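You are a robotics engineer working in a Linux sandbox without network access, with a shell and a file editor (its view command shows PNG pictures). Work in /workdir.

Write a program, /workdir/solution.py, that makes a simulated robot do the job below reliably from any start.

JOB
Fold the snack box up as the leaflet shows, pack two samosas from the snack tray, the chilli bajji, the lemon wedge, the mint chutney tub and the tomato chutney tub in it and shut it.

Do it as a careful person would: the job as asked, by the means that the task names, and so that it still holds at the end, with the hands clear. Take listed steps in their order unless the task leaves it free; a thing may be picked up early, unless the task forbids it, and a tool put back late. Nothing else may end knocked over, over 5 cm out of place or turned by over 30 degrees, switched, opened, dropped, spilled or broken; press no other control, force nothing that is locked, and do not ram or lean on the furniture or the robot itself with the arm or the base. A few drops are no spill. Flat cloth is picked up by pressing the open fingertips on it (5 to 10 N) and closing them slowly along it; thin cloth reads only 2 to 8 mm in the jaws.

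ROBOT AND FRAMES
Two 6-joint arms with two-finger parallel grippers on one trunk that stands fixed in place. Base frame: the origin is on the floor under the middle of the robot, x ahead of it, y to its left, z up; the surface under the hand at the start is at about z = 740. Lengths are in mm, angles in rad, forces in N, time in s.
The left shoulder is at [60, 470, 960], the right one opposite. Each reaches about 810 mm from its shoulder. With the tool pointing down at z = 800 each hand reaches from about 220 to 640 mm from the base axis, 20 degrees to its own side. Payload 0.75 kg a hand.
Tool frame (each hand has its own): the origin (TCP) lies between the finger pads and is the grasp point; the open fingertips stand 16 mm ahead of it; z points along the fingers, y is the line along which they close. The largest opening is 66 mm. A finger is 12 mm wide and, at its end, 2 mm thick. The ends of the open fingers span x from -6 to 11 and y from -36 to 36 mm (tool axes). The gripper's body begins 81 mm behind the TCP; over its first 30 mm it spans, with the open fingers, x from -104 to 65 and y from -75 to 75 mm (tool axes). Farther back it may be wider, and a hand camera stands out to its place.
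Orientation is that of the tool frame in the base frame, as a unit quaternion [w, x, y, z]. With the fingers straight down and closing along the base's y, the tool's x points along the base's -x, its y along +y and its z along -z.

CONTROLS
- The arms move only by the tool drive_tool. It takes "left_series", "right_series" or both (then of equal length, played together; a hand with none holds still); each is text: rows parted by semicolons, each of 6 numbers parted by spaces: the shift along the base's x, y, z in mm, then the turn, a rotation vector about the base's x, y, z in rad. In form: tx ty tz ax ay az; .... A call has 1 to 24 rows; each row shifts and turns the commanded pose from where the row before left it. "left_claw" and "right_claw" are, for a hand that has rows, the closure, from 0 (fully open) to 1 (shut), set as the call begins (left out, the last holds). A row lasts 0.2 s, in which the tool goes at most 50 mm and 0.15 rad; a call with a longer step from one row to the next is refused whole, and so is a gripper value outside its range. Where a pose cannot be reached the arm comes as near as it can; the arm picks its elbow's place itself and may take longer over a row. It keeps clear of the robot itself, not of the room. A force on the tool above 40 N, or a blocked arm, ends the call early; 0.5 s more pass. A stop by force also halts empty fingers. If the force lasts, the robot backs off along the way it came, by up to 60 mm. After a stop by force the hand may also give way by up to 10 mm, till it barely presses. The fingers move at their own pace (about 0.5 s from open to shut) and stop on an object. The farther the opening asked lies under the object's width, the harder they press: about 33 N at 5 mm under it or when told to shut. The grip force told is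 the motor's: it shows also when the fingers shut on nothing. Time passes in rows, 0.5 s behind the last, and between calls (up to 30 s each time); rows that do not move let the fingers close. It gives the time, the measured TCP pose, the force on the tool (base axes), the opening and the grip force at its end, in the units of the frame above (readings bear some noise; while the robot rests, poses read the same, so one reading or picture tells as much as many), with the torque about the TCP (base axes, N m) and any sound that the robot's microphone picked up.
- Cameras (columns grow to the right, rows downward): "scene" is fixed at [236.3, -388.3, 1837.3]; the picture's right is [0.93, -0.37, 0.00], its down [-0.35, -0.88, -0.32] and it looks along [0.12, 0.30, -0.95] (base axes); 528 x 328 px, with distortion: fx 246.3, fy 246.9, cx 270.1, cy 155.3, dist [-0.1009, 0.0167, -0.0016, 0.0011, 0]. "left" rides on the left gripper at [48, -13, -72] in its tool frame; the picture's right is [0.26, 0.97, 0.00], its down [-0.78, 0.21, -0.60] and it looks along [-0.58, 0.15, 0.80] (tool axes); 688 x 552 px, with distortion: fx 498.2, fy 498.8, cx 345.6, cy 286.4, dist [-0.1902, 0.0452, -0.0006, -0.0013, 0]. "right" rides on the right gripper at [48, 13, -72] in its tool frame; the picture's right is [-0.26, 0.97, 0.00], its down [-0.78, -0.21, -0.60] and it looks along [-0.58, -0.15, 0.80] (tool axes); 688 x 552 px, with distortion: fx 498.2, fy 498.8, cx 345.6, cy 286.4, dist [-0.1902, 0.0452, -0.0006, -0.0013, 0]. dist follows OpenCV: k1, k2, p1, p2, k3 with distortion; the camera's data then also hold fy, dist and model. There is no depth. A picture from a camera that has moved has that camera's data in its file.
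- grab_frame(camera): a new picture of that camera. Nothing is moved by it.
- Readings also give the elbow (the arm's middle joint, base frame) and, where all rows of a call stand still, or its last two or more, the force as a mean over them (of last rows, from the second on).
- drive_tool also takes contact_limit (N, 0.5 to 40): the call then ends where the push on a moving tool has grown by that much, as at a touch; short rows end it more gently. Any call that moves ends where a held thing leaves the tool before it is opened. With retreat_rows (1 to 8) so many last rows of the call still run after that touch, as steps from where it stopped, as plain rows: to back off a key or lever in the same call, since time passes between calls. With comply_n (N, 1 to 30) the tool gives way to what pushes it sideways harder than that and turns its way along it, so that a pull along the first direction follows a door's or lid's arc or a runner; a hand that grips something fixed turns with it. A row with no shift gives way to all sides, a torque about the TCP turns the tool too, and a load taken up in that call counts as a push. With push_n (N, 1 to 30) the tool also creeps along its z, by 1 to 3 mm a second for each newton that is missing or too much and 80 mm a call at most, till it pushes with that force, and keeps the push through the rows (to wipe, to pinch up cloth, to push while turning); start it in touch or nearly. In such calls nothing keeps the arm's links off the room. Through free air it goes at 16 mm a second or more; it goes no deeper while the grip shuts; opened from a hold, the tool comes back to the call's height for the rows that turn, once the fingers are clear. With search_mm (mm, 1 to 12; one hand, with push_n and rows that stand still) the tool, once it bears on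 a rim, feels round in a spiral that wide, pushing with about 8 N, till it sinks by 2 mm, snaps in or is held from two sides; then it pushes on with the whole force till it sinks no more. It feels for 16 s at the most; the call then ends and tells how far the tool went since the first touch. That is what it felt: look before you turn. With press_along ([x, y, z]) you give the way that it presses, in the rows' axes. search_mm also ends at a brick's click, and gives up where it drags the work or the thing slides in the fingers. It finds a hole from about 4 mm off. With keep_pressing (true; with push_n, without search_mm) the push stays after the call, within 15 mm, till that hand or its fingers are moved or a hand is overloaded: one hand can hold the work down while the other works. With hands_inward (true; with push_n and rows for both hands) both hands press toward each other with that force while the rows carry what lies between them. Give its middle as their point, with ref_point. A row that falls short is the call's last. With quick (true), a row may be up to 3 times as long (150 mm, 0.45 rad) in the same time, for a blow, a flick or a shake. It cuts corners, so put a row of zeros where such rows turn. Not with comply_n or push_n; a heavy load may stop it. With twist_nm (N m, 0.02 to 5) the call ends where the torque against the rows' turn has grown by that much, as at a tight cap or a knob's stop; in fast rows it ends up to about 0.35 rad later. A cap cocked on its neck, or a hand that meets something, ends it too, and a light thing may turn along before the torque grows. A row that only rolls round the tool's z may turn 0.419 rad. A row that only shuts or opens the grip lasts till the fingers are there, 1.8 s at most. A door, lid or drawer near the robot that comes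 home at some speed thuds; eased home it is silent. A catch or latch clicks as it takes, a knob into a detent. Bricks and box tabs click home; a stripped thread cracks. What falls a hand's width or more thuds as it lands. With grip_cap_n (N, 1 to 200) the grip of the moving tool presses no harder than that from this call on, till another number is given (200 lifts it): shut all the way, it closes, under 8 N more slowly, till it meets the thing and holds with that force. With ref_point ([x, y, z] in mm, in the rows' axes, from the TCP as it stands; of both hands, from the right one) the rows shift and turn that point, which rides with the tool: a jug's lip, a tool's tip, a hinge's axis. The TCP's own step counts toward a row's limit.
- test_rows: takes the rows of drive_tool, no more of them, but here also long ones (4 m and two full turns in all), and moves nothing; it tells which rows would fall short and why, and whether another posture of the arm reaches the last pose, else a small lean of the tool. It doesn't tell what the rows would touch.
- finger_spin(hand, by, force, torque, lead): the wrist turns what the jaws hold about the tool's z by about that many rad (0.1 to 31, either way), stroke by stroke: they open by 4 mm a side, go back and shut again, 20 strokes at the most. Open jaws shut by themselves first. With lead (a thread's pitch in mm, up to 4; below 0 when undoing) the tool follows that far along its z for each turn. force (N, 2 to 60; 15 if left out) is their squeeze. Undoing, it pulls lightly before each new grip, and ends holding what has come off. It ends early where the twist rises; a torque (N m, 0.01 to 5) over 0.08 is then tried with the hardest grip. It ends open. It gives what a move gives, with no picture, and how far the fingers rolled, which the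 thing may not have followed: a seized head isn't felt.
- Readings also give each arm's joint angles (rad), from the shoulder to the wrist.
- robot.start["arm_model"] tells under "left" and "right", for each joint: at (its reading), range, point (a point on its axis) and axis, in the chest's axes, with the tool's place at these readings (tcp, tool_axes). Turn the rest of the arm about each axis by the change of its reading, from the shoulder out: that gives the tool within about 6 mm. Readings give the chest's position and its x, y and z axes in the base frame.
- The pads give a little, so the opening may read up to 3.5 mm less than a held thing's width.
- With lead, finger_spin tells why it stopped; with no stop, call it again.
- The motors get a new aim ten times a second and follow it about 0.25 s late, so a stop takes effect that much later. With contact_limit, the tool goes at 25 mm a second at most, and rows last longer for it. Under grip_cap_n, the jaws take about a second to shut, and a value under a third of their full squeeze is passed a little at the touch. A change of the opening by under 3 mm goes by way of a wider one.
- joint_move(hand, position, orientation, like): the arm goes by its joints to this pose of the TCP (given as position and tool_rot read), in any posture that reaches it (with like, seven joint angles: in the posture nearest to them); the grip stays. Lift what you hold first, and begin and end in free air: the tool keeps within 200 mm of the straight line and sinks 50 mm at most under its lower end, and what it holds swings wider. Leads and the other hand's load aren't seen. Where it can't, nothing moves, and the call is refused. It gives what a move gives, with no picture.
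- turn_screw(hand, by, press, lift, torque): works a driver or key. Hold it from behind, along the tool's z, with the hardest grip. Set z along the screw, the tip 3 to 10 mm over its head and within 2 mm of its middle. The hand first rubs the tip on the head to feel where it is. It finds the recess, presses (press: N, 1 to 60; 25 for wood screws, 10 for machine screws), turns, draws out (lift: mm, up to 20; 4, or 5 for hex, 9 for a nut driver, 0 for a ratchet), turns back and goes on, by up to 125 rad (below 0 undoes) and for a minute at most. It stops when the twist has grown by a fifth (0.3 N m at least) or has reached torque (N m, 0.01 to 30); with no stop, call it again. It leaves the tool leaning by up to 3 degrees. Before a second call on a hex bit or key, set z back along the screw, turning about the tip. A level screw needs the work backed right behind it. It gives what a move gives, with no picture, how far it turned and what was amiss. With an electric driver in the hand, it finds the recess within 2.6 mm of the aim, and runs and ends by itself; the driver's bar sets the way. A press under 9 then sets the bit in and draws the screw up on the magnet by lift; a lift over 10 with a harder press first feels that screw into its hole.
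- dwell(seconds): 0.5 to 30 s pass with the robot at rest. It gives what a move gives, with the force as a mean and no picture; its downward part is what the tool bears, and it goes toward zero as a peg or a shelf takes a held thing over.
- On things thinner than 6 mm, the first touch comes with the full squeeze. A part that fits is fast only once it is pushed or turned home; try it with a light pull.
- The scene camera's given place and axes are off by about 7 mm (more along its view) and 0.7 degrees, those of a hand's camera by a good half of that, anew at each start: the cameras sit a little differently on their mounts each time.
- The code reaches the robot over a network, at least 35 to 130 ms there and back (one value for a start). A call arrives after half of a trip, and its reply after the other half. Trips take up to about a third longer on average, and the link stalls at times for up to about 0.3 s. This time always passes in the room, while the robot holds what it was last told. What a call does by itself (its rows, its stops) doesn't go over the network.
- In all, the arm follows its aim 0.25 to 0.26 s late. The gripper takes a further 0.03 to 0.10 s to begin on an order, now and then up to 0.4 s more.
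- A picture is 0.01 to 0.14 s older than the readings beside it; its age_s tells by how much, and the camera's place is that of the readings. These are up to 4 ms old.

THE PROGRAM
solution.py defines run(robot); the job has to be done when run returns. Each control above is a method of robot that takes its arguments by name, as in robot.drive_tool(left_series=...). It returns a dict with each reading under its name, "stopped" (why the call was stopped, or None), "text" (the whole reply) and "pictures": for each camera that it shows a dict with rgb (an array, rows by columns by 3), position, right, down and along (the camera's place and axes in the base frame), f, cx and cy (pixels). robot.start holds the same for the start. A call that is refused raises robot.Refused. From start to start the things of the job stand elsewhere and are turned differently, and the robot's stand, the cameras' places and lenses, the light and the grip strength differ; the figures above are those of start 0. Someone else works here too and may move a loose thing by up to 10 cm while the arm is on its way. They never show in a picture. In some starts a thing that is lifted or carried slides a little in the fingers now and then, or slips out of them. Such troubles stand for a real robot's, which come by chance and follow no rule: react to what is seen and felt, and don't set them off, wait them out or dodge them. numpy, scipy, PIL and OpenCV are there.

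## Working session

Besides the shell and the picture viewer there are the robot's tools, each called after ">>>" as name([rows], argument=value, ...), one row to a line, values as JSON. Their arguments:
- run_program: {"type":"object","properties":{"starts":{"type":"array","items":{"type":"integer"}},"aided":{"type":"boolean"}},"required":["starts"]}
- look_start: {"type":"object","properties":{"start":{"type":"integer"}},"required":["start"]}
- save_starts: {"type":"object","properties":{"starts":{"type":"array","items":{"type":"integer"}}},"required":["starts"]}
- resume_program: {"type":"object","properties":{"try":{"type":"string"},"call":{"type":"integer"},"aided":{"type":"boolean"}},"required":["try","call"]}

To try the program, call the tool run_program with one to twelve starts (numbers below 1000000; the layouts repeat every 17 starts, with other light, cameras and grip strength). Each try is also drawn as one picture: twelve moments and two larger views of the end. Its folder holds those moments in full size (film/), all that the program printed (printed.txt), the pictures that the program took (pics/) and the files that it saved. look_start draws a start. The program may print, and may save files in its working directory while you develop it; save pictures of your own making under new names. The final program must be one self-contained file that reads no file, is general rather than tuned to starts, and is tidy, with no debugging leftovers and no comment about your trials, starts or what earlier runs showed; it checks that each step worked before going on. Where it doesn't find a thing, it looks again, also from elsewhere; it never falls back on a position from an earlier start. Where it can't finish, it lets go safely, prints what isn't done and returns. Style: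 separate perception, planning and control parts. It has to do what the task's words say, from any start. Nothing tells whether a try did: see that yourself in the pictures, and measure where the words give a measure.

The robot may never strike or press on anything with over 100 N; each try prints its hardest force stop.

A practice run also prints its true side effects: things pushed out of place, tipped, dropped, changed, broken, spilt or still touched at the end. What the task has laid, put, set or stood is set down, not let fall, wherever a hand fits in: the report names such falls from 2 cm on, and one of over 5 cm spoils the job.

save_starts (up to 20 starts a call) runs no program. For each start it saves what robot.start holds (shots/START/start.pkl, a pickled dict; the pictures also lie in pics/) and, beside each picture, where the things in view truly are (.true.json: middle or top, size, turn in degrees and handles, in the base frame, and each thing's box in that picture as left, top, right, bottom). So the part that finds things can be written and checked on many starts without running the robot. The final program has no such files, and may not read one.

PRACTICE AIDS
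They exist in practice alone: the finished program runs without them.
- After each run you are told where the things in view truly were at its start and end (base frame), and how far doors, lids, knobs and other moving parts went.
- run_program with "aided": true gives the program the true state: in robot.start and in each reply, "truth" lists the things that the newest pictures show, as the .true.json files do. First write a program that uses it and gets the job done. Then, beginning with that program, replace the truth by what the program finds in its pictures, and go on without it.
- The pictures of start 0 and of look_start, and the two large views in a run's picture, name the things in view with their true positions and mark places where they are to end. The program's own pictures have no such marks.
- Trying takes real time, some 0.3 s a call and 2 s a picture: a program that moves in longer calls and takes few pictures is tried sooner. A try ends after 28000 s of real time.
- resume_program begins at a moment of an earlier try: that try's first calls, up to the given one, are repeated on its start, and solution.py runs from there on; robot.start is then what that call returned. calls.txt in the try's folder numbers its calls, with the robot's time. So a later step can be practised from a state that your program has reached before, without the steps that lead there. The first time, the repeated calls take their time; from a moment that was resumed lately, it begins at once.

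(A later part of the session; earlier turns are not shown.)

```bash
cd /workdir; ls; wc -l src/*; cat src/a_geometry.py
```

```text
dev
pics
runs
shots
solution.py
src
src_v1
start0
v
  384 src/a_geometry.py
  576 src/b_perception.py
  198 src/c_control.py
  230 src/d_planning.py
  289 src/e_job.py
 1677 total
"""Fold a roll-end snack box, pack it and shut it with two soft arms.

The file has five parts: geometry (arms, cameras, the box), perception, control,
planning (poses and paths) and the job itself.  Lengths are in mm, angles in rad
unless a name or a comment says degrees.
"""
from contextlib import contextmanager
from itertools import product

import cv2
import numpy as np
from scipy.ndimage import map_coordinates
from scipy.optimize import least_squares
from scipy.spatial import ConvexHull, cKDTree
from scipy.spatial.transform import Rotation

# ======================================================================================
# Geometry
# ======================================================================================

HANDS = ("left", "right")
SIDE = {"left": -1, "right": 1}
OTHER = {"left": "right", "right": "left"}
TABLE_Z = 740.0
EX, EY, EZ = np.eye(3)
rad = np.radians


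class Trouble(Exception):
    """A step that could not be done."""


def vec(*values):
    return np.array(values, float)


def unit(v):
    return np.asarray(v, float) / np.linalg.norm(v)


def wrap(angle):
    return (angle + np.pi) % (2 * np.pi) - np.pi


def rot_y(a):
    c, s = np.cos(a), np.sin(a)
    return np.array([[c, 0, s], [0, 1.0, 0], [-s, 0, c]])


def rot_z(a):
    c, s = np.cos(a), np.sin(a)
    return np.array([[c, -s, 0], [s, c, 0], [0, 0, 1.0]])


def rot(rotvec):
    return cv2.Rodrigues(np.asarray(rotvec, float))[0]


def rotvec(R):
    return Rotation.from_matrix(R).as_rotvec()


def oriented(z, y):
    """Tool axes with the fingers along z, closing as nearly along y as can be."""
    z = unit(z)
    y = unit(y - z * (z @ y))
    return np.array([np.cross(y, z), y, z]).T


def frame(R=None, p=(0, 0, 0)):
    T = np.eye(4)
    if R is not None:
        T[:3, :3] = R
    T[:3, 3] = p
    return T


def inverse(T):
    return frame(T[:3, :3].T, -T[:3, :3].T @ T[:3, 3])


def apply(T, points):
    return np.asarray(points, float) @ T[:3, :3].T + T[:3, 3]


def shifted(T, shift):
    return frame(T[:3, :3], T[:3, 3] + shift)


def yaw_of(T):
    return np.arctan2(T[1, 0], T[0, 0])


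def on_table(x, y, yaw):
    return frame(rot_z(yaw), (x, y, TABLE_Z))


def turned_about(point, turn):
    R = rot(turn)
    return frame(R, point - R @ point)


def step_between(A, B):
    """Shift and rotation vector, in base axes, that take pose A to pose B."""
    return B[:3, 3] - A[:3, 3], rotvec(B[:3, :3] @ A[:3, :3].T)


def blend(A, B, u):
    shift, turn = step_between(A, B)
    return frame(rot(turn * u) @ A[:3, :3], A[:3, 3] + shift * u)


# ---- arms ----------------------------------------------------------------------------

UPPER_ARM = vec(60, 0, 300)
FOREARM = 300.0
WRIST_TO_TCP = 200.0
OPEN = 66.0                     # largest opening of the jaws
TIP = vec(3.5, 0, 16)           # the middle between the fingertips, in the tool frame


def shoulder(hand):
    return vec(60, -470 * SIDE[hand], 960)


def arm_chain(hand, q):
    """Tool pose, and a point and the axis of each of the six joints."""
    s = SIDE[hand]
    waist = rot_z(s * q[0])
    upper = waist @ rot_y(q[1])
    fore = upper @ rot_y(q[2])
    rolled = fore @ rot_z(s * q[3])
    pitched = rolled @ rot_y(q[4])
    R = pitched @ rot_z(s * q[5])
    top = shoulder(hand)
    elbow = top + upper @ UPPER_ARM
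    wrist = elbow + fore[:, 2] * FOREARM
    points = np.array([top, top, elbow, wrist, wrist, wrist])
    axes = np.array([s * EZ, waist[:, 1], waist[:, 1], s * fore[:, 2], rolled[:, 1],
                     s * pitched[:, 2]])
    return frame(R, wrist + R[:, 2] * WRIST_TO_TCP), points, axes


def forward(hand, q):
    return arm_chain(hand, q)[0]


def joints_for(hand, T):
    """Joint angles for a tool pose (elbow up, wrist not flipped), or None out of reach."""
    s = SIDE[hand]
    wrist = T[:3, 3] - WRIST_TO_TCP * T[:3, 2] - shoulder(hand)
    heading, out = np.arctan2(wrist[1], wrist[0]), np.hypot(wrist[0], wrist[1])
    upper, skew = np.linalg.norm(UPPER_ARM), np.arctan2(UPPER_ARM[0], UPPER_ARM[2])
    c = (wrist @ wrist - upper ** 2 - FOREARM ** 2) / (2 * upper * FOREARM)
    if abs(c) > 1:
        return None
    bend = np.arccos(c)
    lift = np.arctan2(out, wrist[2]) - np.arctan2(FOREARM * np.sin(bend), upper + FOREARM * c)
    M = (rot_z(heading) @ rot_y(lift + bend)).T @ T[:3, :3]
    return vec(s * heading, lift - skew, bend + skew, s * np.arctan2(M[1, 2], M[0, 2]),
               np.arccos(np.clip(M[2, 2], -1, 1)), s * np.arctan2(M[2, 1], -M[2, 0]))


# ---- hands ---------------------------------------------------------------------------

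def block(x, y, z):
    return np.array([(a, b, c) for a in x for b in y for c in z], float)


FINGER = vec((8.7, 0, 16), (8.7, 2, 16), (-1, 0, 16), (-1, 2, 16), (17, 4, -24), (17, 19.5, -24),
             (-21, 5.5, -40), (-21, 26, -40), (-30, 8, -62), (15, 30, -48))
CARRIAGE = block((-25, 25), (6, 32), (-72, -46))
PALM = [block((-19, 19), (-75, 75), (-95, -72)), block((-37, 31), (-40, 40), (-95, -72)),
        block((-65, 20), (-22, 22), (-135, -95)), block((-116, -65), (-24, 24), (-135, -93)),
        block((20, 65), (-24, 24), (-92, -66)), block((-32, 32), (-32, 32), (-225, -130))]
HULLS = [ConvexHull(piece).equations for piece in [FINGER, CARRIAGE] + PALM]
Q_LOW = vec(-3.0, -1.75, 0.14, -2.9, 0.25, -3.0)
Q_HIGH = vec(3.0, 1.17, 3.0, 2.9, 2.1, 3.0)


def hand_corners(opening):
    jaw = np.vstack([FINGER, CARRIAGE]) + [0, opening / 2, 0]
    return np.vstack([jaw, jaw * [1, -1, 1]] + PALM)


def hand_distances(T, opening, points):
    """Distances, a little short near corners, from points to the fingers and to the rest."""
    local = apply(inverse(T), points)
    jaw = np.c_[local[:, 0], abs(local[:, 1]) - opening / 2, local[:, 2]]
    gaps = [((jaw if i < 2 else local) @ hull[:, :3].T + hull[:, 3]).max(1)
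            for i, hull in enumerate(HULLS)]
    return gaps[0], np.min(gaps[1:], 0)


def body_clearance(T, opening):
    """How far the hand stays from the space that the robot keeps free round its own base."""
    corners = apply(T, hand_corners(opening))
    return np.maximum(corners[:, 0] - 185, corners[:, 2] - 828).min()


# ---- cameras -------------------------------------------------------------------------

class Lens:
    def __init__(self, picture):
        self.focal = vec(picture["f"], picture.get("fy", picture["f"]))
        self.centre = vec(picture["cx"], picture["cy"])
        self.dist = np.asarray(picture.get("dist", np.zeros(5)), float)
        self.size = vec(*picture["rgb"].shape[1::-1])
        self.field = np.linalg.norm(self.rays([[0, 0], self.size])[:, :2], axis=1).max()

    def pixels(self, Q):
        """Pixels of points given in the camera's frame."""
        depth = np.maximum(Q[..., 2], 1e-3)
        x, y = Q[..., 0] / depth, Q[..., 1] / depth
        k1, k2, p1, p2, k3 = self.dist
        r2 = np.minimum(x * x + y * y, 2.5)
        scale = 1 + r2 * (k1 + r2 * (k2 + r2 * k3))
        u = x * scale + 2 * p1 * x * y + p2 * (r2 + 2 * x * x)
        v = y * scale + 2 * p2 * x * y + p1 * (r2 + 2 * y * y)
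        return np.stack([u, v], -1) * self.focal + self.centre

    def rays(self, pixels):
        K = np.array([[self.focal[0], 0, self.centre[0]], [0, self.focal[1], self.centre[1]],
                      [0, 0, 1]])
        flat = cv2.undistortPointsIter(np.asarray(pixels, float).reshape(-1, 1, 2), K, self.dist,
                                       None, None, (cv2.TERM_CRITERIA_COUNT, 15, 0))[:, 0]
        return np.c_[flat, np.ones(len(flat))]

    def shows(self, Q, margin=4):
        uv = self.pixels(Q)
        return ((Q[..., 2] > 10) & (np.hypot(Q[..., 0], Q[..., 1]) < self.field * Q[..., 2])
                & (uv > margin).all(-1) & (uv < self.size - 1 - margin).all(-1))


def given_camera_pose(picture):
    u, _, v = np.linalg.svd(np.array([picture["right"], picture["down"], picture["along"]]).T)
    return frame(u @ v, picture["position"])


# ---- the box -------------------------------------------------------------------------
# Box frame: origin on the table under the middle of the floor panel, x toward the front
# (the double wall), z up.  A name ending in + or - is the panel on that side in y.

CARD = 2.9
HALF = 96.6                     # from the middle of the floor to its creases
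WALL = 48.2


class Panel:
    """A flat piece of the blank; its outline begins and ends at its crease."""

    def __init__(self, parent, outline, creased=()):
        self.parent = parent
        self.outline = np.array(outline, float)
        self.creased = creased          # outline segments that carry another panel
        a, b = self.outline[0], self.outline[-1]
        self.pivot = np.r_[(a + b) / 2, CARD / 2]
        along = np.r_[unit(b - a), 0]
        out = np.cross(EZ, along)
        self.out = out * np.sign(out[:2] @ (self.outline.mean(0) - a))
        self.axis = np.cross(self.out, EZ)


def _both_halves(half):
    return list(half) + [(x, -y) for x, y in reversed(half)]


def _blank():
    panels = {
        "floor": Panel(None, _both_halves([(-HALF, HALF), (HALF, HALF)]), (0, 1, 2)),
        "front": Panel("floor", _both_halves([(HALF, HALF), (144.6, HALF)]), (1,)),
        "top": Panel("front", _both_halves([(144.6, 94), (151.5, 94)]), (1,)),
        "inner": Panel("top", _both_halves([(151.5, 94), (195.4, 91.1), (195.4, 69),
                                            (198.3, 67.5), (198.3, 36.5), (195.4, 35)])),
        "back": Panel("floor", _both_halves([(-HALF, HALF), (-144.8, HALF)]), (1,)),
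        "lid": Panel("back", _both_halves([(-144.8, 92.1), (-327.9, 92.1)]), (0, 1, 2)),
        "flap": Panel("lid", _both_halves([(-327.9, 87), (-366.9, 75.4)])),
    }
    for sign, s in (("+", 1), ("-", -1)):
        def mirrored(points):
            return [(x, s * y) for x, y in points]
        panels["side" + sign] = Panel("floor", mirrored(
            [(93.3, HALF), (93.3, 144.9), (-93.3, 144.9), (-93.3, HALF)]), (0, 2))
        panels["front ear" + sign] = Panel("side" + sign, mirrored(
            [(93.3, 98.5), (151.2, 98.5), (151.2, 133), (131.3, 142.9), (93.3, 142.9)]))
        panels["back ear" + sign] = Panel("side" + sign, mirrored(
            [(-93.3, 99), (-150.3, 99), (-150.3, 132.8), (-130, 142.9), (-93.3, 142.9)]))
        panels["wing" + sign] = Panel("lid", mirrored(
            [(-151.5, 92.1), (-153.2, 98.2), (-158.8, 107.3), (-168, 116), (-180, 123.6),
             (-195.3, 132), (-305.7, 132), (-321.1, 92.1)]))
    return panels


PANELS = _blank()
CREASES = [name for name in PANELS if name != "floor"]
SLOTS = [np.array([(85.7, 34 * s), (90.2, 34 * s), (90.2, 70 * s), (85.7, 70 * s)])
         for s in (1, -1)]


def panel_frames(base, angles):
    """For each panel, the transform from its flat place in the box frame to where it is."""
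    frames = {"floor": base}
    for name in CREASES:
        panel = PANELS[name]
        frames[name] = frames[panel.parent] @ turned_about(panel.pivot,
                                                           panel.axis * angles.get(name, 0.0))
    return frames


def lineage(name):
    return [] if name == "floor" else [name] + lineage(PANELS[name].parent)


def inside_polygon(points, polygon):
    a, b = polygon, np.roll(polygon, -1, 0)
    x, y = points[:, :1], points[:, 1:2]
    rise = np.where(b[:, 1] == a[:, 1], 1e-9, b[:, 1] - a[:, 1])
    cross = a[:, 0] + (y - a[:, 1]) * (b[:, 0] - a[:, 0]) / rise
    return (((a[:, 1] > y) != (b[:, 1] > y)) & (x < cross)).sum(1) % 2 == 1


def ray_hits(frames, origin, directions):
    """Distances, in units of each direction, to every panel (inf where it is missed)."""
    hits = np.full((len(frames), len(directions)), np.inf)
    for i, (name, T) in enumerate(frames.items()):
        start = apply(inverse(T), origin)
        d = directions @ T[:3, :3]
        face = CARD if start[2] > CARD / 2 else 0.0
        t = (face - start[2]) / np.where(abs(d[:, 2]) < 1e-9, 1e-9, d[:, 2])
        ok = (t > 0) & inside_polygon(start[:2] + d[:, :2] * t[:, None], PANELS[name].outline)
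        hits[i, ok] = t[ok]
    return hits


# ---- the things to pack --------------------------------------------------------------
# A thing's frame has its origin under its middle; the jaws close on it along y.

def _ring(radius, z, count=24):
    turn = np.arange(count) * 2 * np.pi / count
    return np.c_[radius * np.cos(turn), radius * np.sin(turn), np.full(count, z)]


BALL = np.vstack([_ring(np.cos(a), np.sin(a), 16) for a in rad([-90, -60, -30, 0, 30, 60, 90])])


class Kind:
    """A convex shape, with where and how it is gripped."""

    def __init__(self, parts, ways, width, grip, low):
        points = np.vstack(parts)
        self.points = points[ConvexHull(points).vertices]
        self.ways = ways                # in how many turns it looks the same (0: in all)
        self.width = width              # between the jaws
        self.grip = vec(0, *grip)       # the point midway between the jaws' contacts
        self.low = low                  # how far above its foot the fingers end


SAMOSA, BAJJI, LEMON = "samosa", "chilli bajji", "lemon wedge"
MINT, TOMATO = "mint chutney tub", "tomato chutney tub"
TUB = Kind([_ring(21, 0), _ring(25, 25), _ring(25, 31)], 0, 50.0, (0, 22), 8.0)
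KINDS = {
    SAMOSA: Kind([4.5 * BALL + corner for corner in
                  [*_ring(28, 4.5, 3) @ rot_z(np.pi / 2).T, vec(0, 0, 32.5)]], 3, 51.0, (7, 4.5), 0.0),
    BAJJI: Kind([BALL * [r, r, 0.9 * r] + [x, 0, 12.5] for x, r in
                 ((-37, 7), (-22, 12), (0, 14), (22, 12), (37, 7))], 2, 28.0, (0, 12), 2.5),
    LEMON: Kind([BALL[(BALL[:, 1:] > -1e-6).all(1)] * [28, 23, 23] - [0, 11.5, 0]], 1, 23.0, (0, 5), 0.0),
    MINT: TUB,
    TOMATO: TUB,
}
TRAY = vec(270, 140, 12)
LEAFLET = vec(193, 420, 265)            # a tent of card: depth, width, height


class Thing:
    def __init__(self, name, pose, misfit=0.0, whole=1.0):
        self.name, self.kind, self.pose = name, KINDS[name], pose
        self.misfit, self.whole = misfit, whole

    def place(self):
        return self.pose[:3, 3]

    def cloud(self):
        points = self.kind.points
        return apply(self.pose, points[::1 + len(points) // 40])
```

```bash
cd /workdir; cat src/b_perception.py
```

```text
# ======================================================================================
# Perception
# ======================================================================================

class View:
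    """One picture, with the maps that the fits use."""

    def __init__(self, camera, picture, q=None, opening=OPEN):
        self.camera, self.q, self.opening = camera, q, opening
        self.lens = Lens(picture)
        self.rgb = np.asarray(picture["rgb"])
        smooth = cv2.GaussianBlur(self.rgb.astype(np.float32), (0, 0), 0.8)
        self.smooth = smooth
        self.tan = np.log((smooth[..., 0] + 25) / (smooth[..., 2] + 25))
        self.light = np.log(smooth.mean(2) + 25)
        size = 3 if camera == "scene" else 9
        dark = (smooth.max(2) < 62) & (self.tan < 0.3)
        dark = cv2.morphologyEx(dark.astype(np.uint8), cv2.MORPH_OPEN, np.ones((size, size)))
        self.hidden = cv2.dilate(dark, np.ones((size + 2, size + 2)))


def sample(image, pixels, order=1):
    return map_coordinates(image, [pixels[..., 1], pixels[..., 0]], order=order, mode="nearest")


def strongest_steps(response, count):
    """Sub-pixel places (from the middle) and heights of the highest peaks in each row."""
    middle = response[:, 1:-1]
    peaks = np.where((middle >= response[:, :-2]) & (middle > response[:, 2:]), middle, 0)
    best = np.argsort(-peaks, axis=1)[:, :count]
    a, b, c = (np.take_along_axis(response, best + k, 1) for k in (0, 1, 2))
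    place = best + 1 - response.shape[1] // 2 + np.clip(
        0.5 * (a - c) / np.minimum(a - 2 * b + c, -1e-9), -0.5, 0.5)
    return place, np.take_along_axis(peaks, best, 1)


def nominal_mount(hand):
    s = SIDE[hand]
    along = unit([-0.5775, -0.153 * s, 0.802])
    right = vec(-0.256 * s, 0.9667, 0)
    right = unit(right - along * (along @ right))
    return frame(np.array([right, np.cross(along, right), along]).T, [48.4, 12.8 * s, -72.3])


def finger_edges(opening):
    """Points on the fingers' outlines (tool frame), directions along them and into them."""
    points, along, into = [], [], []
    for s in (-1, 1):
        def at(x, y, z):
            return vec(x, s * (opening / 2 + y), z)
        for a, b, first, last in ((at(-1.05, 0, 16), at(-21.15, 5.5, -40), 0.1, 0.9),
                                  (at(8.7, 2, 16), at(16.05, 17.5, -20), 0.06, 0.75),
                                  (at(8.7, 0, 16), at(-1.05, 0, 16), 0.2, 0.8)):
            for u in np.linspace(first, last, 10):
                p = a + u * (b - a)
                points.append(p)
                along.append(unit(b - a))
                into.append(at(2, 2 + 0.15 * (16 - p[2]), p[2] - 6) - p)
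    return np.array(points), np.array(along), np.array(into)


def outline_samples(spacing):
    """Points round every panel: panel, flat place, outward direction, weight, and if on a crease."""
    rows = []
    shapes = [(name, p.outline, {*p.creased, len(p.outline) - 1}, True) for name, p in PANELS.items()]
    for name, outline, creased, solid in shapes + [("floor", slot, (), False) for slot in SLOTS]:
        for i, (a, b) in enumerate(zip(outline, np.roll(outline, -1, 0))):
            length = np.linalg.norm(b - a)
            if length < 8:
                continue
            out = vec(b[1] - a[1], a[0] - b[0]) / length
            if inside_polygon(((a + b) / 2 + out * 0.5)[None], outline)[0] == solid:
                out = -out
            count = max(2, int(length / spacing / (1 + (i in creased))))
            for u in np.linspace(2.5 / length, 1 - 2.5 / length, count):
                rows.append((name, a + u * (b - a), out, min(1.0, 4 / count), i in creased))
    return [np.array(column) for column in zip(*rows)]


EDGE_PANEL, EDGE_PLACE, EDGE_OUT, EDGE_WEIGHT, EDGE_CREASED = outline_samples(6.0)


class World:
    """A Kalman filter over the box, its creases, the arms' errors and the cameras' mounts."""

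    LOCAL = vec(0.8, 0.8, 0.8, 0.003, 0.003, 0.003)     # what the arm model leaves unexplained

    def __init__(self, scene_picture):
        spreads = {"box": [300, 300, 3], "scene": [7, 7, 10, 0.012, 0.012, 0.012]}
        for hand in HANDS:
            spreads[hand, "joints"] = rad([1, 1, 1, 2.5, 2.5, 3])
            spreads[hand, "stand"] = [1.5, 1.5, 1.2, 0.002, 0.002, 0.002]
            spreads[hand, "local"] = self.LOCAL
            spreads[hand, "mount"] = [3.5, 3.5, 3.5, 0.005, 0.005, 0.005]
        spreads.update({name: [1e-4] for name in CREASES})
        self.at, first = {}, 0
        for key, spread in spreads.items():
            self.at[key] = slice(first, first + len(spread))
            first += len(spread)
        self.x = np.zeros(first)
        self.P = np.diag(np.concatenate(list(spreads.values())) ** 2)
        self.scene = given_camera_pose(scene_picture)
        self.last_seen_from = {}

    # ---- what the state says ---------------------------------------------------------

    def _nudge(self, key):
        v = self.x[self.at[key]]
        return frame(rot(v[3:]), v[:3])

    def _stand(self, hand):
        middle = frame(p=(420, 0, TABLE_Z))
        return middle @ self._nudge((hand, "stand")) @ inverse(middle)

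    def box(self):
        x, y, yaw = self.x[self.at["box"]]
        return frame(rot_z(yaw), (x, y, TABLE_Z))

    def angle(self, name):
        return self.x[self.at[name]][0]

    def angles(self):
        return {name: self.angle(name) for name in CREASES}

    def frames(self, **angles):
        """The panels' frames; some creases may be given other angles."""
        return panel_frames(self.box(), {**self.angles(), **angles})

    def spread(self, key):
        return np.sqrt(np.diag(self.P)[self.at[key]])

    def tool(self, hand, q):
        """Where the tool truly is when the joints read q."""
        return (self._stand(hand) @ forward(hand, q + self.x[self.at[hand, "joints"]])
                @ self._nudge((hand, "local")))

    def readings_for(self, hand, T):
        """What the joints read when the tool truly is at T (None out of reach)."""
        q = joints_for(hand, inverse(self._stand(hand)) @ T @ inverse(self._nudge((hand, "local"))))
        return None if q is None else q - self.x[self.at[hand, "joints"]]

    def mount(self, hand):
        v, nominal = self.x[self.at[hand, "mount"]], nominal_mount(hand)
        return frame(rot(v[3:]) @ nominal[:3, :3], nominal[:3, 3] + v[:3])

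    def camera(self, view):
        if view.camera == "scene":
            v = self.x[self.at["scene"]]
            return frame(rot(v[3:]) @ self.scene[:3, :3], self.scene[:3, 3] + v[:3])
        return self.tool(view.camera, view.q) @ self.mount(view.camera)

    # ---- changes that the robot knows of ---------------------------------------------

    def assume(self, key, value, spread):
        at = self.at[key]
        self.x[at] = value
        self.P[at, :] = 0
        self.P[:, at] = 0
        self.P[at, at] = np.diag(np.atleast_1d(spread) ** 2.0)

    def put_box(self, T, spread):
        self.assume("box", [*T[:2, 3], yaw_of(T)], spread)

    @contextmanager
    def supposing(self, box=None, **angles):
        """For a while, take the box or some of its creases to be elsewhere."""
        state = self.x.copy()
        if box is not None:
            self.x[self.at["box"]] = [*box[:2, 3], yaw_of(box)]
        for name, angle in angles.items():
            self.x[self.at[name]] = angle
        try:
            yield
        finally:
            self.x = state

    def loosen(self, key, spread):
        self.P[self.at[key], self.at[key]] += np.diag(np.atleast_1d(spread) ** 2.0)

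    def _arm_moved(self, view):
        T, before = forward(view.camera, view.q), self.last_seen_from.get(view.camera)
        self.last_seen_from[view.camera] = T
        if before is not None:
            shift, turn = step_between(before, T)
            keep = 0.95 * np.exp(-np.linalg.norm(shift) / 200 - np.linalg.norm(turn))
            at = self.at[view.camera, "local"]
            self.x[at] *= keep
            self.P[at, :] *= keep
            self.P[:, at] *= keep
            self.loosen((view.camera, "local"), self.LOCAL * np.sqrt(1 - keep ** 2))

    # ---- derivatives -----------------------------------------------------------------

    def _camera_jacobian(self, view, points, gradient):
        """Change of gradient . (point as the camera sees it) with each state."""
        J = np.zeros((len(points), len(self.x)))

        def rigid(key, centre, axes):
            J[:, self.at[key]] = -np.c_[gradient @ axes, np.cross(points - centre, gradient) @ axes]

        eye = self.camera(view)[:3, 3]
        if view.camera == "scene":
            rigid("scene", eye, np.eye(3))
            return J
        hand = view.camera
        tool, joints, axes = arm_chain(hand, view.q + self.x[self.at[hand, "joints"]])
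        rigid((hand, "stand"), vec(420, 0, TABLE_Z), np.eye(3))
        rigid((hand, "local"), tool[:3, 3], tool[:3, :3])
        rigid((hand, "mount"), eye, tool[:3, :3])
        J[:, self.at[hand, "joints"]] = -np.array(
            [np.cross(points - p, gradient) @ a for p, a in zip(joints, axes)]).T
        return J

    def _box_jacobian(self, frames, panels, points, gradient):
        J = np.zeros((len(points), len(self.x)))
        J[:, self.at["box"]] = np.c_[gradient[:, :2],
                                     np.cross(points - frames["floor"][:3, 3], gradient)[:, 2]]
        for name in set(panels):
            rows = panels == name
            for crease in lineage(name):
                T, panel = frames[crease], PANELS[crease]
                J[rows, self.at[crease].start] = (
                    np.cross(points[rows] - apply(T, panel.pivot), gradient[rows])
                    @ (T[:3, :3] @ panel.axis))
        return J

    # ---- fitting edges ---------------------------------------------------------------

    def _fit(self, measure, widest, guess=0.0):
        """Iterated update from edge searches; gives the last search and which points agree."""
        x0, P0 = self.x.copy(), self.P.copy()
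        self.x = x0 + guess
        found = None
        for reach in [r for r in (60, 40, 26, 16, 10, 6, 4) if r <= widest]:
            found = measure(P0, reach)
            if found is None:
                self.x = x0
                return None, None
            J, places, heights, noise, weight = (found[k] for k in
                                                 ("J", "places", "heights", "noise", "weight"))
            start = self.x.copy()
            for tolerance in (reach / 2, reach / 4, reach / 6):
                miss = places - (J @ (self.x - start))[:, None]
                scale = np.maximum(noise, tolerance)[:, None]
                belief = heights / (1 + (miss / scale) ** 2)
                pick = belief.argmax(1)[:, None]
                w = weight * np.take_along_axis(belief, pick, 1)[:, 0] / scale[:, 0] ** 2
                target = np.take_along_axis(places, pick, 1)[:, 0] + J @ (start - x0)
                P = np.linalg.solve(np.eye(len(x0)) + P0 @ (J.T * w) @ J, P0)
                self.x = x0 + P @ (J.T @ (w * target))
        self.P = (P + P.T) / 2
        miss = abs(places - (J @ (self.x - start))[:, None])
        return found, ((miss < 2 * noise[:, None]) & (heights > 0.3)).any(1)

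    @staticmethod
    def _across(view, Q, along, outward):
        """Pixels of edge points (camera frame), outward normals and their gradients."""
        uv = view.lens.pixels(Q)
        tangent = view.lens.pixels(Q + 0.3 * along) - uv
        normal = np.c_[-tangent[:, 1], tangent[:, 0]]
        normal /= np.maximum(np.linalg.norm(normal, axis=1, keepdims=True), 1e-9)
        side = (normal * (view.lens.pixels(Q + 0.3 * outward) - uv)).sum(1)
        normal *= np.where(side < 0, -1, 1)[:, None]
        gradient = np.array([((view.lens.pixels(Q + 0.1 * e) - uv) * normal).sum(1) / 0.1
                             for e in np.eye(3)]).T
        return uv, normal, gradient

    def see_fingers(self, view):
        """Find the camera's place on the hand from the fingers' outlines; gives the share seen."""
        hand = view.camera
        points, along, into = finger_edges(view.opening)

        def measure(_, reach):
            C = self.mount(hand)
            R = C[:3, :3]
            uv, normal, gradient = self._across(view, apply(inverse(C), points), along @ R, -into @ R)
            line = uv[:, None] + np.arange(-reach, reach + 1)[None, :, None] * normal[:, None]
            profile = sample(view.light, line)
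            darkest = np.percentile(sample(view.light, uv), 10)
            response = np.gradient(profile, axis=1) * (np.roll(profile, 3, 1) < darkest + 0.7)
            places, heights = strongest_steps(response, 3)
            gradient = gradient @ R.T
            J = np.zeros((len(points), len(self.x)))
            J[:, self.at[hand, "mount"]] = -np.c_[gradient, np.cross(points - C[:3, 3], gradient)]
            return dict(J=J, places=places, heights=np.clip(heights / 0.1 - 0.3, 0, 1),
                        noise=np.full(len(points), 0.6), weight=np.full(len(points), 0.3))

        dark = np.clip(view.light - np.percentile(view.light, 8), 0, 0.6)

        def contrast(shift):
            Q = apply(inverse(shifted(self.mount(hand), shift)), [points, points + 0.3 * into])
            edge, inside = view.lens.pixels(Q)
            step = 12 * (inside - edge) / np.linalg.norm(inside - edge, axis=1, keepdims=True)
            return (sample(dark, edge - step) - sample(dark, edge + step)).sum()

        guess = np.zeros(len(self.x))
        guess[self.at[hand, "mount"]][:3] = max(product(range(-12, 13, 2), repeat=3), key=contrast)
        _, agree = self._fit(measure, 26, guess)
        return agree.mean()

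    def covered(self, view):
        """Mask of the part of a picture that the robot itself covers."""
        if view.camera == "scene":
            return view.hidden
        mask = np.zeros(view.light.shape, np.uint8)
        to_camera = inverse(self.mount(view.camera))
        for s in (-1, 1):
            corners = FINGER * [1, s, 1] + [0, s * view.opening / 2, 0]
            pairs = (corners[:, None] + corners[None]).reshape(-1, 3) / 2
            uv = view.lens.pixels(apply(to_camera, pairs))
            cv2.fillConvexPoly(mask, cv2.convexHull(np.clip(uv, -2000, 2000).astype(np.int32)), 1)
        return cv2.dilate(mask, np.ones((9, 9)))

    def _box_edges(self, view, frames):
        """The edges that this view should show, each on the face turned to the camera."""
        C = self.camera(view)
        eye = C[:3, 3]
        points, outward, along = (np.zeros((len(EDGE_PANEL), 3)) for _ in range(3))
        facing = np.zeros(len(EDGE_PANEL))
        for name, T in frames.items():
            rows = EDGE_PANEL == name
            count = rows.sum()
            height = apply(inverse(T), eye)[2] - CARD / 2
            points[rows] = apply(T, np.c_[EDGE_PLACE[rows], np.full(count, CARD * (height > 0))])
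            outward[rows] = np.c_[EDGE_OUT[rows], np.zeros(count)] @ T[:3, :3].T
            along[rows] = np.cross(T[:3, 2], outward[rows])
            facing[rows] = abs(height) / np.linalg.norm(points[rows] - eye, axis=1)
        Q = apply(inverse(C), points)
        ok = view.lens.shows(Q) & (facing > 0.12)
        ok[ok] = ray_hits(frames, eye, (points - 0.3 * outward - eye)[ok]).min(0) > 1 - 2 / Q[ok, 2]
        if not ok.any():
            return None
        R = C[:3, :3]
        uv, normal, gradient = self._across(view, Q[ok], along[ok] @ R, outward[ok] @ R)
        per_mm = view.lens.focal[0] / Q[ok, 2]
        beyond = view.lens.rays(uv + normal * np.where(EDGE_CREASED[ok], 1.2 * per_mm, 3 * per_mm + 1)[:, None])
        on_card = np.isfinite(ray_hits(frames, eye, beyond @ R.T).min(0))
        further = view.lens.rays(uv + normal * 6 * per_mm[:, None])
        keep = ~EDGE_CREASED[ok] | ~(on_card | np.isfinite(ray_hits(frames, eye, further @ R.T).min(0)))
        edges = dict(panels=EDGE_PANEL[ok], points=points[ok], uv=uv, normal=normal,
                     gradient=gradient @ R.T, on_card=on_card, weight=EDGE_WEIGHT[ok],
                     noise=np.hypot(0.4, np.where(on_card | EDGE_CREASED[ok], 0.8, 0.4) * per_mm))
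        return {key: value[keep] for key, value in edges.items()} if keep.any() else None

    def see_box(self, view):
        """Update from one picture, unless its edges disagree with the model; gives a Sighting."""
        hidden = view.hidden | self.covered(view)
        if view.camera != "scene":
            self._arm_moved(view)

        def measure(P0, reach):
            frames = self.frames()
            e = self._box_edges(view, frames)
            if e is None:
                return None
            J = (self._camera_jacobian(view, e["points"], e["gradient"])
                 + self._box_jacobian(frames, e["panels"], e["points"], e["gradient"]))
            offsets = np.arange(-reach, reach + 1)
            line = e["uv"][:, None] + offsets[None, :, None] * e["normal"][:, None]
            free = (sample(hidden, line, 0) == 0) & (line > 1).all(2) & (line < view.lens.size - 2).all(2)
            tan_drop = -np.gradient(sample(view.tan, line), axis=1) / 0.06
            light_step = abs(np.gradient(sample(view.light, line), axis=1)) / 0.05
            response = np.where(e["on_card"][:, None], light_step * (reach <= 6), tan_drop)
            expected = np.sqrt(((J @ P0) * J).sum(1))
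            response *= free & (abs(offsets) <= 3.5 * expected[:, None] + 4)
            places, heights = strongest_steps(response, 3)
            e.update(J=J, places=places, heights=np.clip(heights - 0.4, 0, 1),
                     weight=e["weight"] * np.where(e["on_card"], 0.3, 1),
                     clear=free[:, max(0, reach - 3):reach + 4].all(1))
            return e

        x0, P0, tried = self.x.copy(), self.P.copy(), []
        loose = np.zeros(len(x0), bool)
        for key in ["box"] + CREASES:
            loose[self.at[key]] = True
        doubt = np.sqrt(np.diag(P0)) * loose
        doubt[self.at["box"]] += [2, 2, 0.008]
        draws = np.random.default_rng(0).normal(size=(4, len(x0)))
        for widen, guess in [(0, 0.0), (2.5, 0.0)] + [(2.5, 1.5 * doubt * draw) for draw in draws]:
            self.x, self.P = x0.copy(), P0 + np.diag((widen * doubt) ** 2)
            sighting = Sighting(*self._fit(measure, 10 if view.camera == "scene" else 60, guess))
            tried.append((sighting.share() - 0.08 * (widen > 0), self.x, self.P, sighting))
            if sighting.share() > 0.75 or sighting.sought() < 12:
                break
        _, self.x, self.P, sighting = max(tried, key=lambda one: one[0])
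        if sighting.share() < 0.55:
            self.x, self.P = x0, P0
        return sighting


class Sighting:
    """Which of the box's edge points a picture should show, and which it does."""

    def __init__(self, edges, agree):
        self.edges, self.agree = edges, agree

    def _count(self, panel, only_found):
        if self.edges is None:
            return 0
        rows = self.edges["clear"] & (~self.edges["on_card"] if panel is None
                                      else self.edges["panels"] == panel)
        return int((rows & (self.agree | (not only_found))).sum())

    def sought(self, panel=None):
        return self._count(panel, False)

    def share(self, panel=None):
        return self._count(panel, True) / (self.sought(panel) + 1)


def find_box(world, view, yaws):
    """How well the box, folded as it is, fits the scene picture, and its coarse pose."""
    cell, half = 5.0, 84
    tan, seen, X, Y = plan_view(world, view, view.tan, TABLE_Z + CARD, cell, (450, 0), (1400, 1800))
    low, high = np.percentile(tan[seen & (abs(X - 450) < 220) & (abs(Y) < 420)], [15, 94])
    evidence = np.clip((tan - (low + high) / 2) / (high - low) * 4, -1, 1) * seen
    eye = world.camera(view)[:3, 3] - world.box()[:3, 3]

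    def draw(yaw):
        shape = np.zeros((2 * half + 1,) * 2, np.uint8)
        for name, T in panel_frames(frame(rot_z(yaw)), world.angles()).items():
            corners = apply(T, np.c_[PANELS[name].outline, np.zeros(len(PANELS[name].outline))])
            corners = (eye + (corners - eye) * eye[2] / (eye[2] - corners[:, 2:]))[:, :2] / cell + half
            cv2.fillPoly(shape, [np.round(corners * 16).astype(np.int32)], 1, shift=4)
        ring = cv2.dilate(shape, np.ones((9, 9))) - shape
        return 1.3 * shape - cv2.erode(shape, np.ones((9, 9))) - 1.3 * ring

    return best_match(evidence.astype(np.float32), X, Y, yaws, draw, half)


# ---- food, tubs, tray and leaflet ----------------------------------------------------

COMPASS = _ring(1, 0, 24)[:, :2]


def plan_view(world, view, image, height, cell, middle=(500, 0), size=(900, 1500)):
    """A map of a picture as if seen from straight above, and the places of its cells."""
    X, Y = np.meshgrid(*(np.arange(m - s / 2, m + s / 2, cell) for m, s in zip(middle, size)))
    Q = apply(inverse(world.camera(view)), np.stack([X, Y, np.full(X.shape, height)], -1))
    uv = view.lens.pixels(Q)
    seen = view.lens.shows(Q, 1) & (sample(world.covered(view), uv, 0) == 0)
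    return sample(image, uv).astype(np.float32), seen, X, Y


def best_match(evidence, X, Y, yaws, draw, half):
    """The score and the pose at which a pattern, drawn for each yaw, fits a map best."""
    best = (-np.inf, None)
    for yaw in yaws:
        template = draw(yaw).astype(np.float32)
        score = cv2.matchTemplate(evidence, template / abs(template).sum(), cv2.TM_CCORR)
        row, col = np.unravel_index(score.argmax(), score.shape)
        if score[row, col] > best[0]:
            best = score[row, col], frame(rot_z(yaw), (X[0, col + half], Y[row + half, 0], TABLE_Z))
    return best


def pattern_axes(yaw, half, cell):
    """For the cells of a square pattern, their places along and across a direction."""
    x, y = np.meshgrid(*[np.arange(-half, half + 1) * cell] * 2)
    return x * np.cos(yaw) + y * np.sin(yaw), y * np.cos(yaw) - x * np.sin(yaw)


def find_leaflet(world, views):
    """The middle of the leaflet's front foot, x pointing behind it: a long pale edge."""
    cell, half, evidence = 5.0, 52, 0
    for view in views:
        blue, seen, X, Y = plan_view(world, view, np.log(view.smooth[..., 2] + 25), TABLE_Z, cell,
                                     (630, 0), (700, 1100))
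        blue = cv2.morphologyEx(blue * (X > 580), cv2.MORPH_CLOSE, np.ones((5, 15))) + blue * (X <= 580)
        evidence = evidence + np.clip(blue - np.median(blue[seen]) - 0.17, -0.15, 0.15) * seen

    def draw(yaw):
        behind, aside = pattern_axes(yaw, half, cell)
        face = (abs(behind - 20) < 20) & (abs(aside) < LEAFLET[1] / 2)
        return 2.0 * face - ((abs(behind - 5) < 35) & (abs(aside) < LEAFLET[1] / 2 + 40))

    return best_match(evidence.astype(np.float32), X, Y, rad(np.arange(-36, 37, 3)), draw, half)[1]


def find_tray(world, views, food):
    """The tray's pose, from the outline that runs round the food."""
    cell, half, total, count = 3.0, 54, 0, 0
    middle = np.mean([thing.place()[:2] for thing in food], 0)
    for view in views:
        light, seen, X, Y = plan_view(world, view, view.light, TABLE_Z + 10, cell, middle, (420, 420))
        seen = cv2.erode(seen.astype(np.uint8), np.ones((3, 3)))
        total = total + np.clip(np.hypot(*np.gradient(light)), 0, 0.1) * seen
        count = count + seen
    evidence = ((total - 0.03 * count) / np.maximum(count, 1)).astype(np.float32)

    def draw(yaw):
        along, across = pattern_axes(yaw, half, cell)
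        beyond = np.maximum(abs(along) - TRAY[0] / 2, abs(across) - TRAY[1] / 2)
        return (abs(beyond + 3) < 4.5) - 0.7 * (abs(beyond - 9) < 4.5)

    return best_match(evidence, X, Y, rad(np.arange(0, 180, 3)), draw, half)[1]


def things_coloured(red, yellow):
    """The things that have a colour, given as log red/green and log green/blue over the table's."""
    if red < -0.25:
        return [MINT]
    if red > 0.75:
        return [TOMATO]
    if red + yellow < 0.52 or red > 0.42:
        return []
    return [LEMON] if red < 0.17 + 0.03 * yellow else [SAMOSA, BAJJI]


def colour_patches(view):
    """Outlines of the strongly coloured patches in a picture, with the things they may be."""
    log = np.log(view.smooth + 12)
    red, yellow = log[..., 0] - log[..., 1], log[..., 1] - log[..., 2]
    grey = (view.hidden == 0) & (red + yellow < 0.35)
    if grey.mean() > 0.03:
        red, yellow = red - np.median(red[grey]), yellow - np.median(yellow[grey])
    masks = [(red < -0.1) & (yellow > 0.25), red > 0.45, red > 0.7]
    masks += [(abs(red - 0.28) < 0.27) & (red + yellow > least) for least in (0.33, 0.5, 0.68, 0.82)]
    for mask in masks:
        mask = cv2.morphologyEx(mask.astype(np.uint8), cv2.MORPH_OPEN, np.ones((3, 3)))
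        _, labels = cv2.connectedComponents(mask)
        for outline in cv2.findContours(mask, cv2.RETR_EXTERNAL, cv2.CHAIN_APPROX_NONE)[0]:
            if len(outline) > 40:
                patch = labels == labels[outline[0, 0, 1], outline[0, 0, 0]]
                yield things_coloured(np.median(red[patch]), np.median(yellow[patch])), outline[:, 0]


def fit_thing(name, C, rays, hidden):
    """Lay a thing's shape on an outline, given as rays from the camera at C; some are hidden."""
    kind, foot = KINDS[name], TABLE_Z + (0 if KINDS[name] is TUB else 3.5)
    sight = unit(rays.mean(0))
    if sight[2] > -0.4:
        return None
    distance = (foot + 12 - C[2, 3]) / sight[2]
    middle, facing = C[:3, 3] + sight * distance, oriented(sight, EY)

    def reach(directions):
        local = directions @ facing
        return distance * (local[:, :2] / local[:, 2:]) @ COMPASS.T

    extent = reach(rays)
    shown = extent[~hidden].max(0, initial=-1e3) > extent.max(0) - 0.3
    shown &= extent[hidden].max(0, initial=-1e3) < extent.max(0) - 1.5
    if shown.mean() < 0.5 or not 14 < extent.max() < 62:
        return None

    def pose(v):
        return frame(rot_z(v[2]), (v[0], v[1], foot))

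    def misses(v):
        miss = reach(apply(pose(v), kind.points) - C[:3, 3]).max(0) + v[3] - extent.max(0)
        return np.r_[np.where(shown, miss, np.minimum(miss, 0)), 2 * v[3]]

    yaws = np.arange(0, 2 * np.pi / kind.ways, 0.26) if kind.ways else [0.0]
    first = sorted((vec(*middle[:2], yaw, 0) for yaw in yaws), key=lambda v: misses(v).std())[:3]
    fit = min((least_squares(misses, v, x_scale=[1, 1, 0.03, 1], diff_step=1e-4, max_nfev=12)
               for v in first), key=lambda f: f.cost)
    return Thing(name, pose(fit.x), np.sqrt(2 * fit.cost / shown.sum()), shown.mean())


def find_things(world, view):
    """The food and the tubs that a hand's picture shows."""
    C = world.camera(view)
    blocked = cv2.dilate(world.covered(view), np.ones((5, 5)))
    blocked[:3] = blocked[-3:] = blocked[:, :3] = blocked[:, -3:] = 1
    fits = []
    for names, outline in colour_patches(view):
        rays, hidden = view.lens.rays(outline) @ C[:3, :3].T, blocked[outline[:, 1], outline[:, 0]] > 0
        fits += [fit_thing(name, C, rays, hidden) for name in names]
    things = []
    for thing in sorted(filter(None, fits), key=lambda t: (t.misfit + 0.3) / t.whole ** 2):
        if thing.misfit < 2.0 * thing.whole and all(np.linalg.norm(thing.place() - t.place()) > 24 for t in things):
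            things.append(thing)
    return things
```

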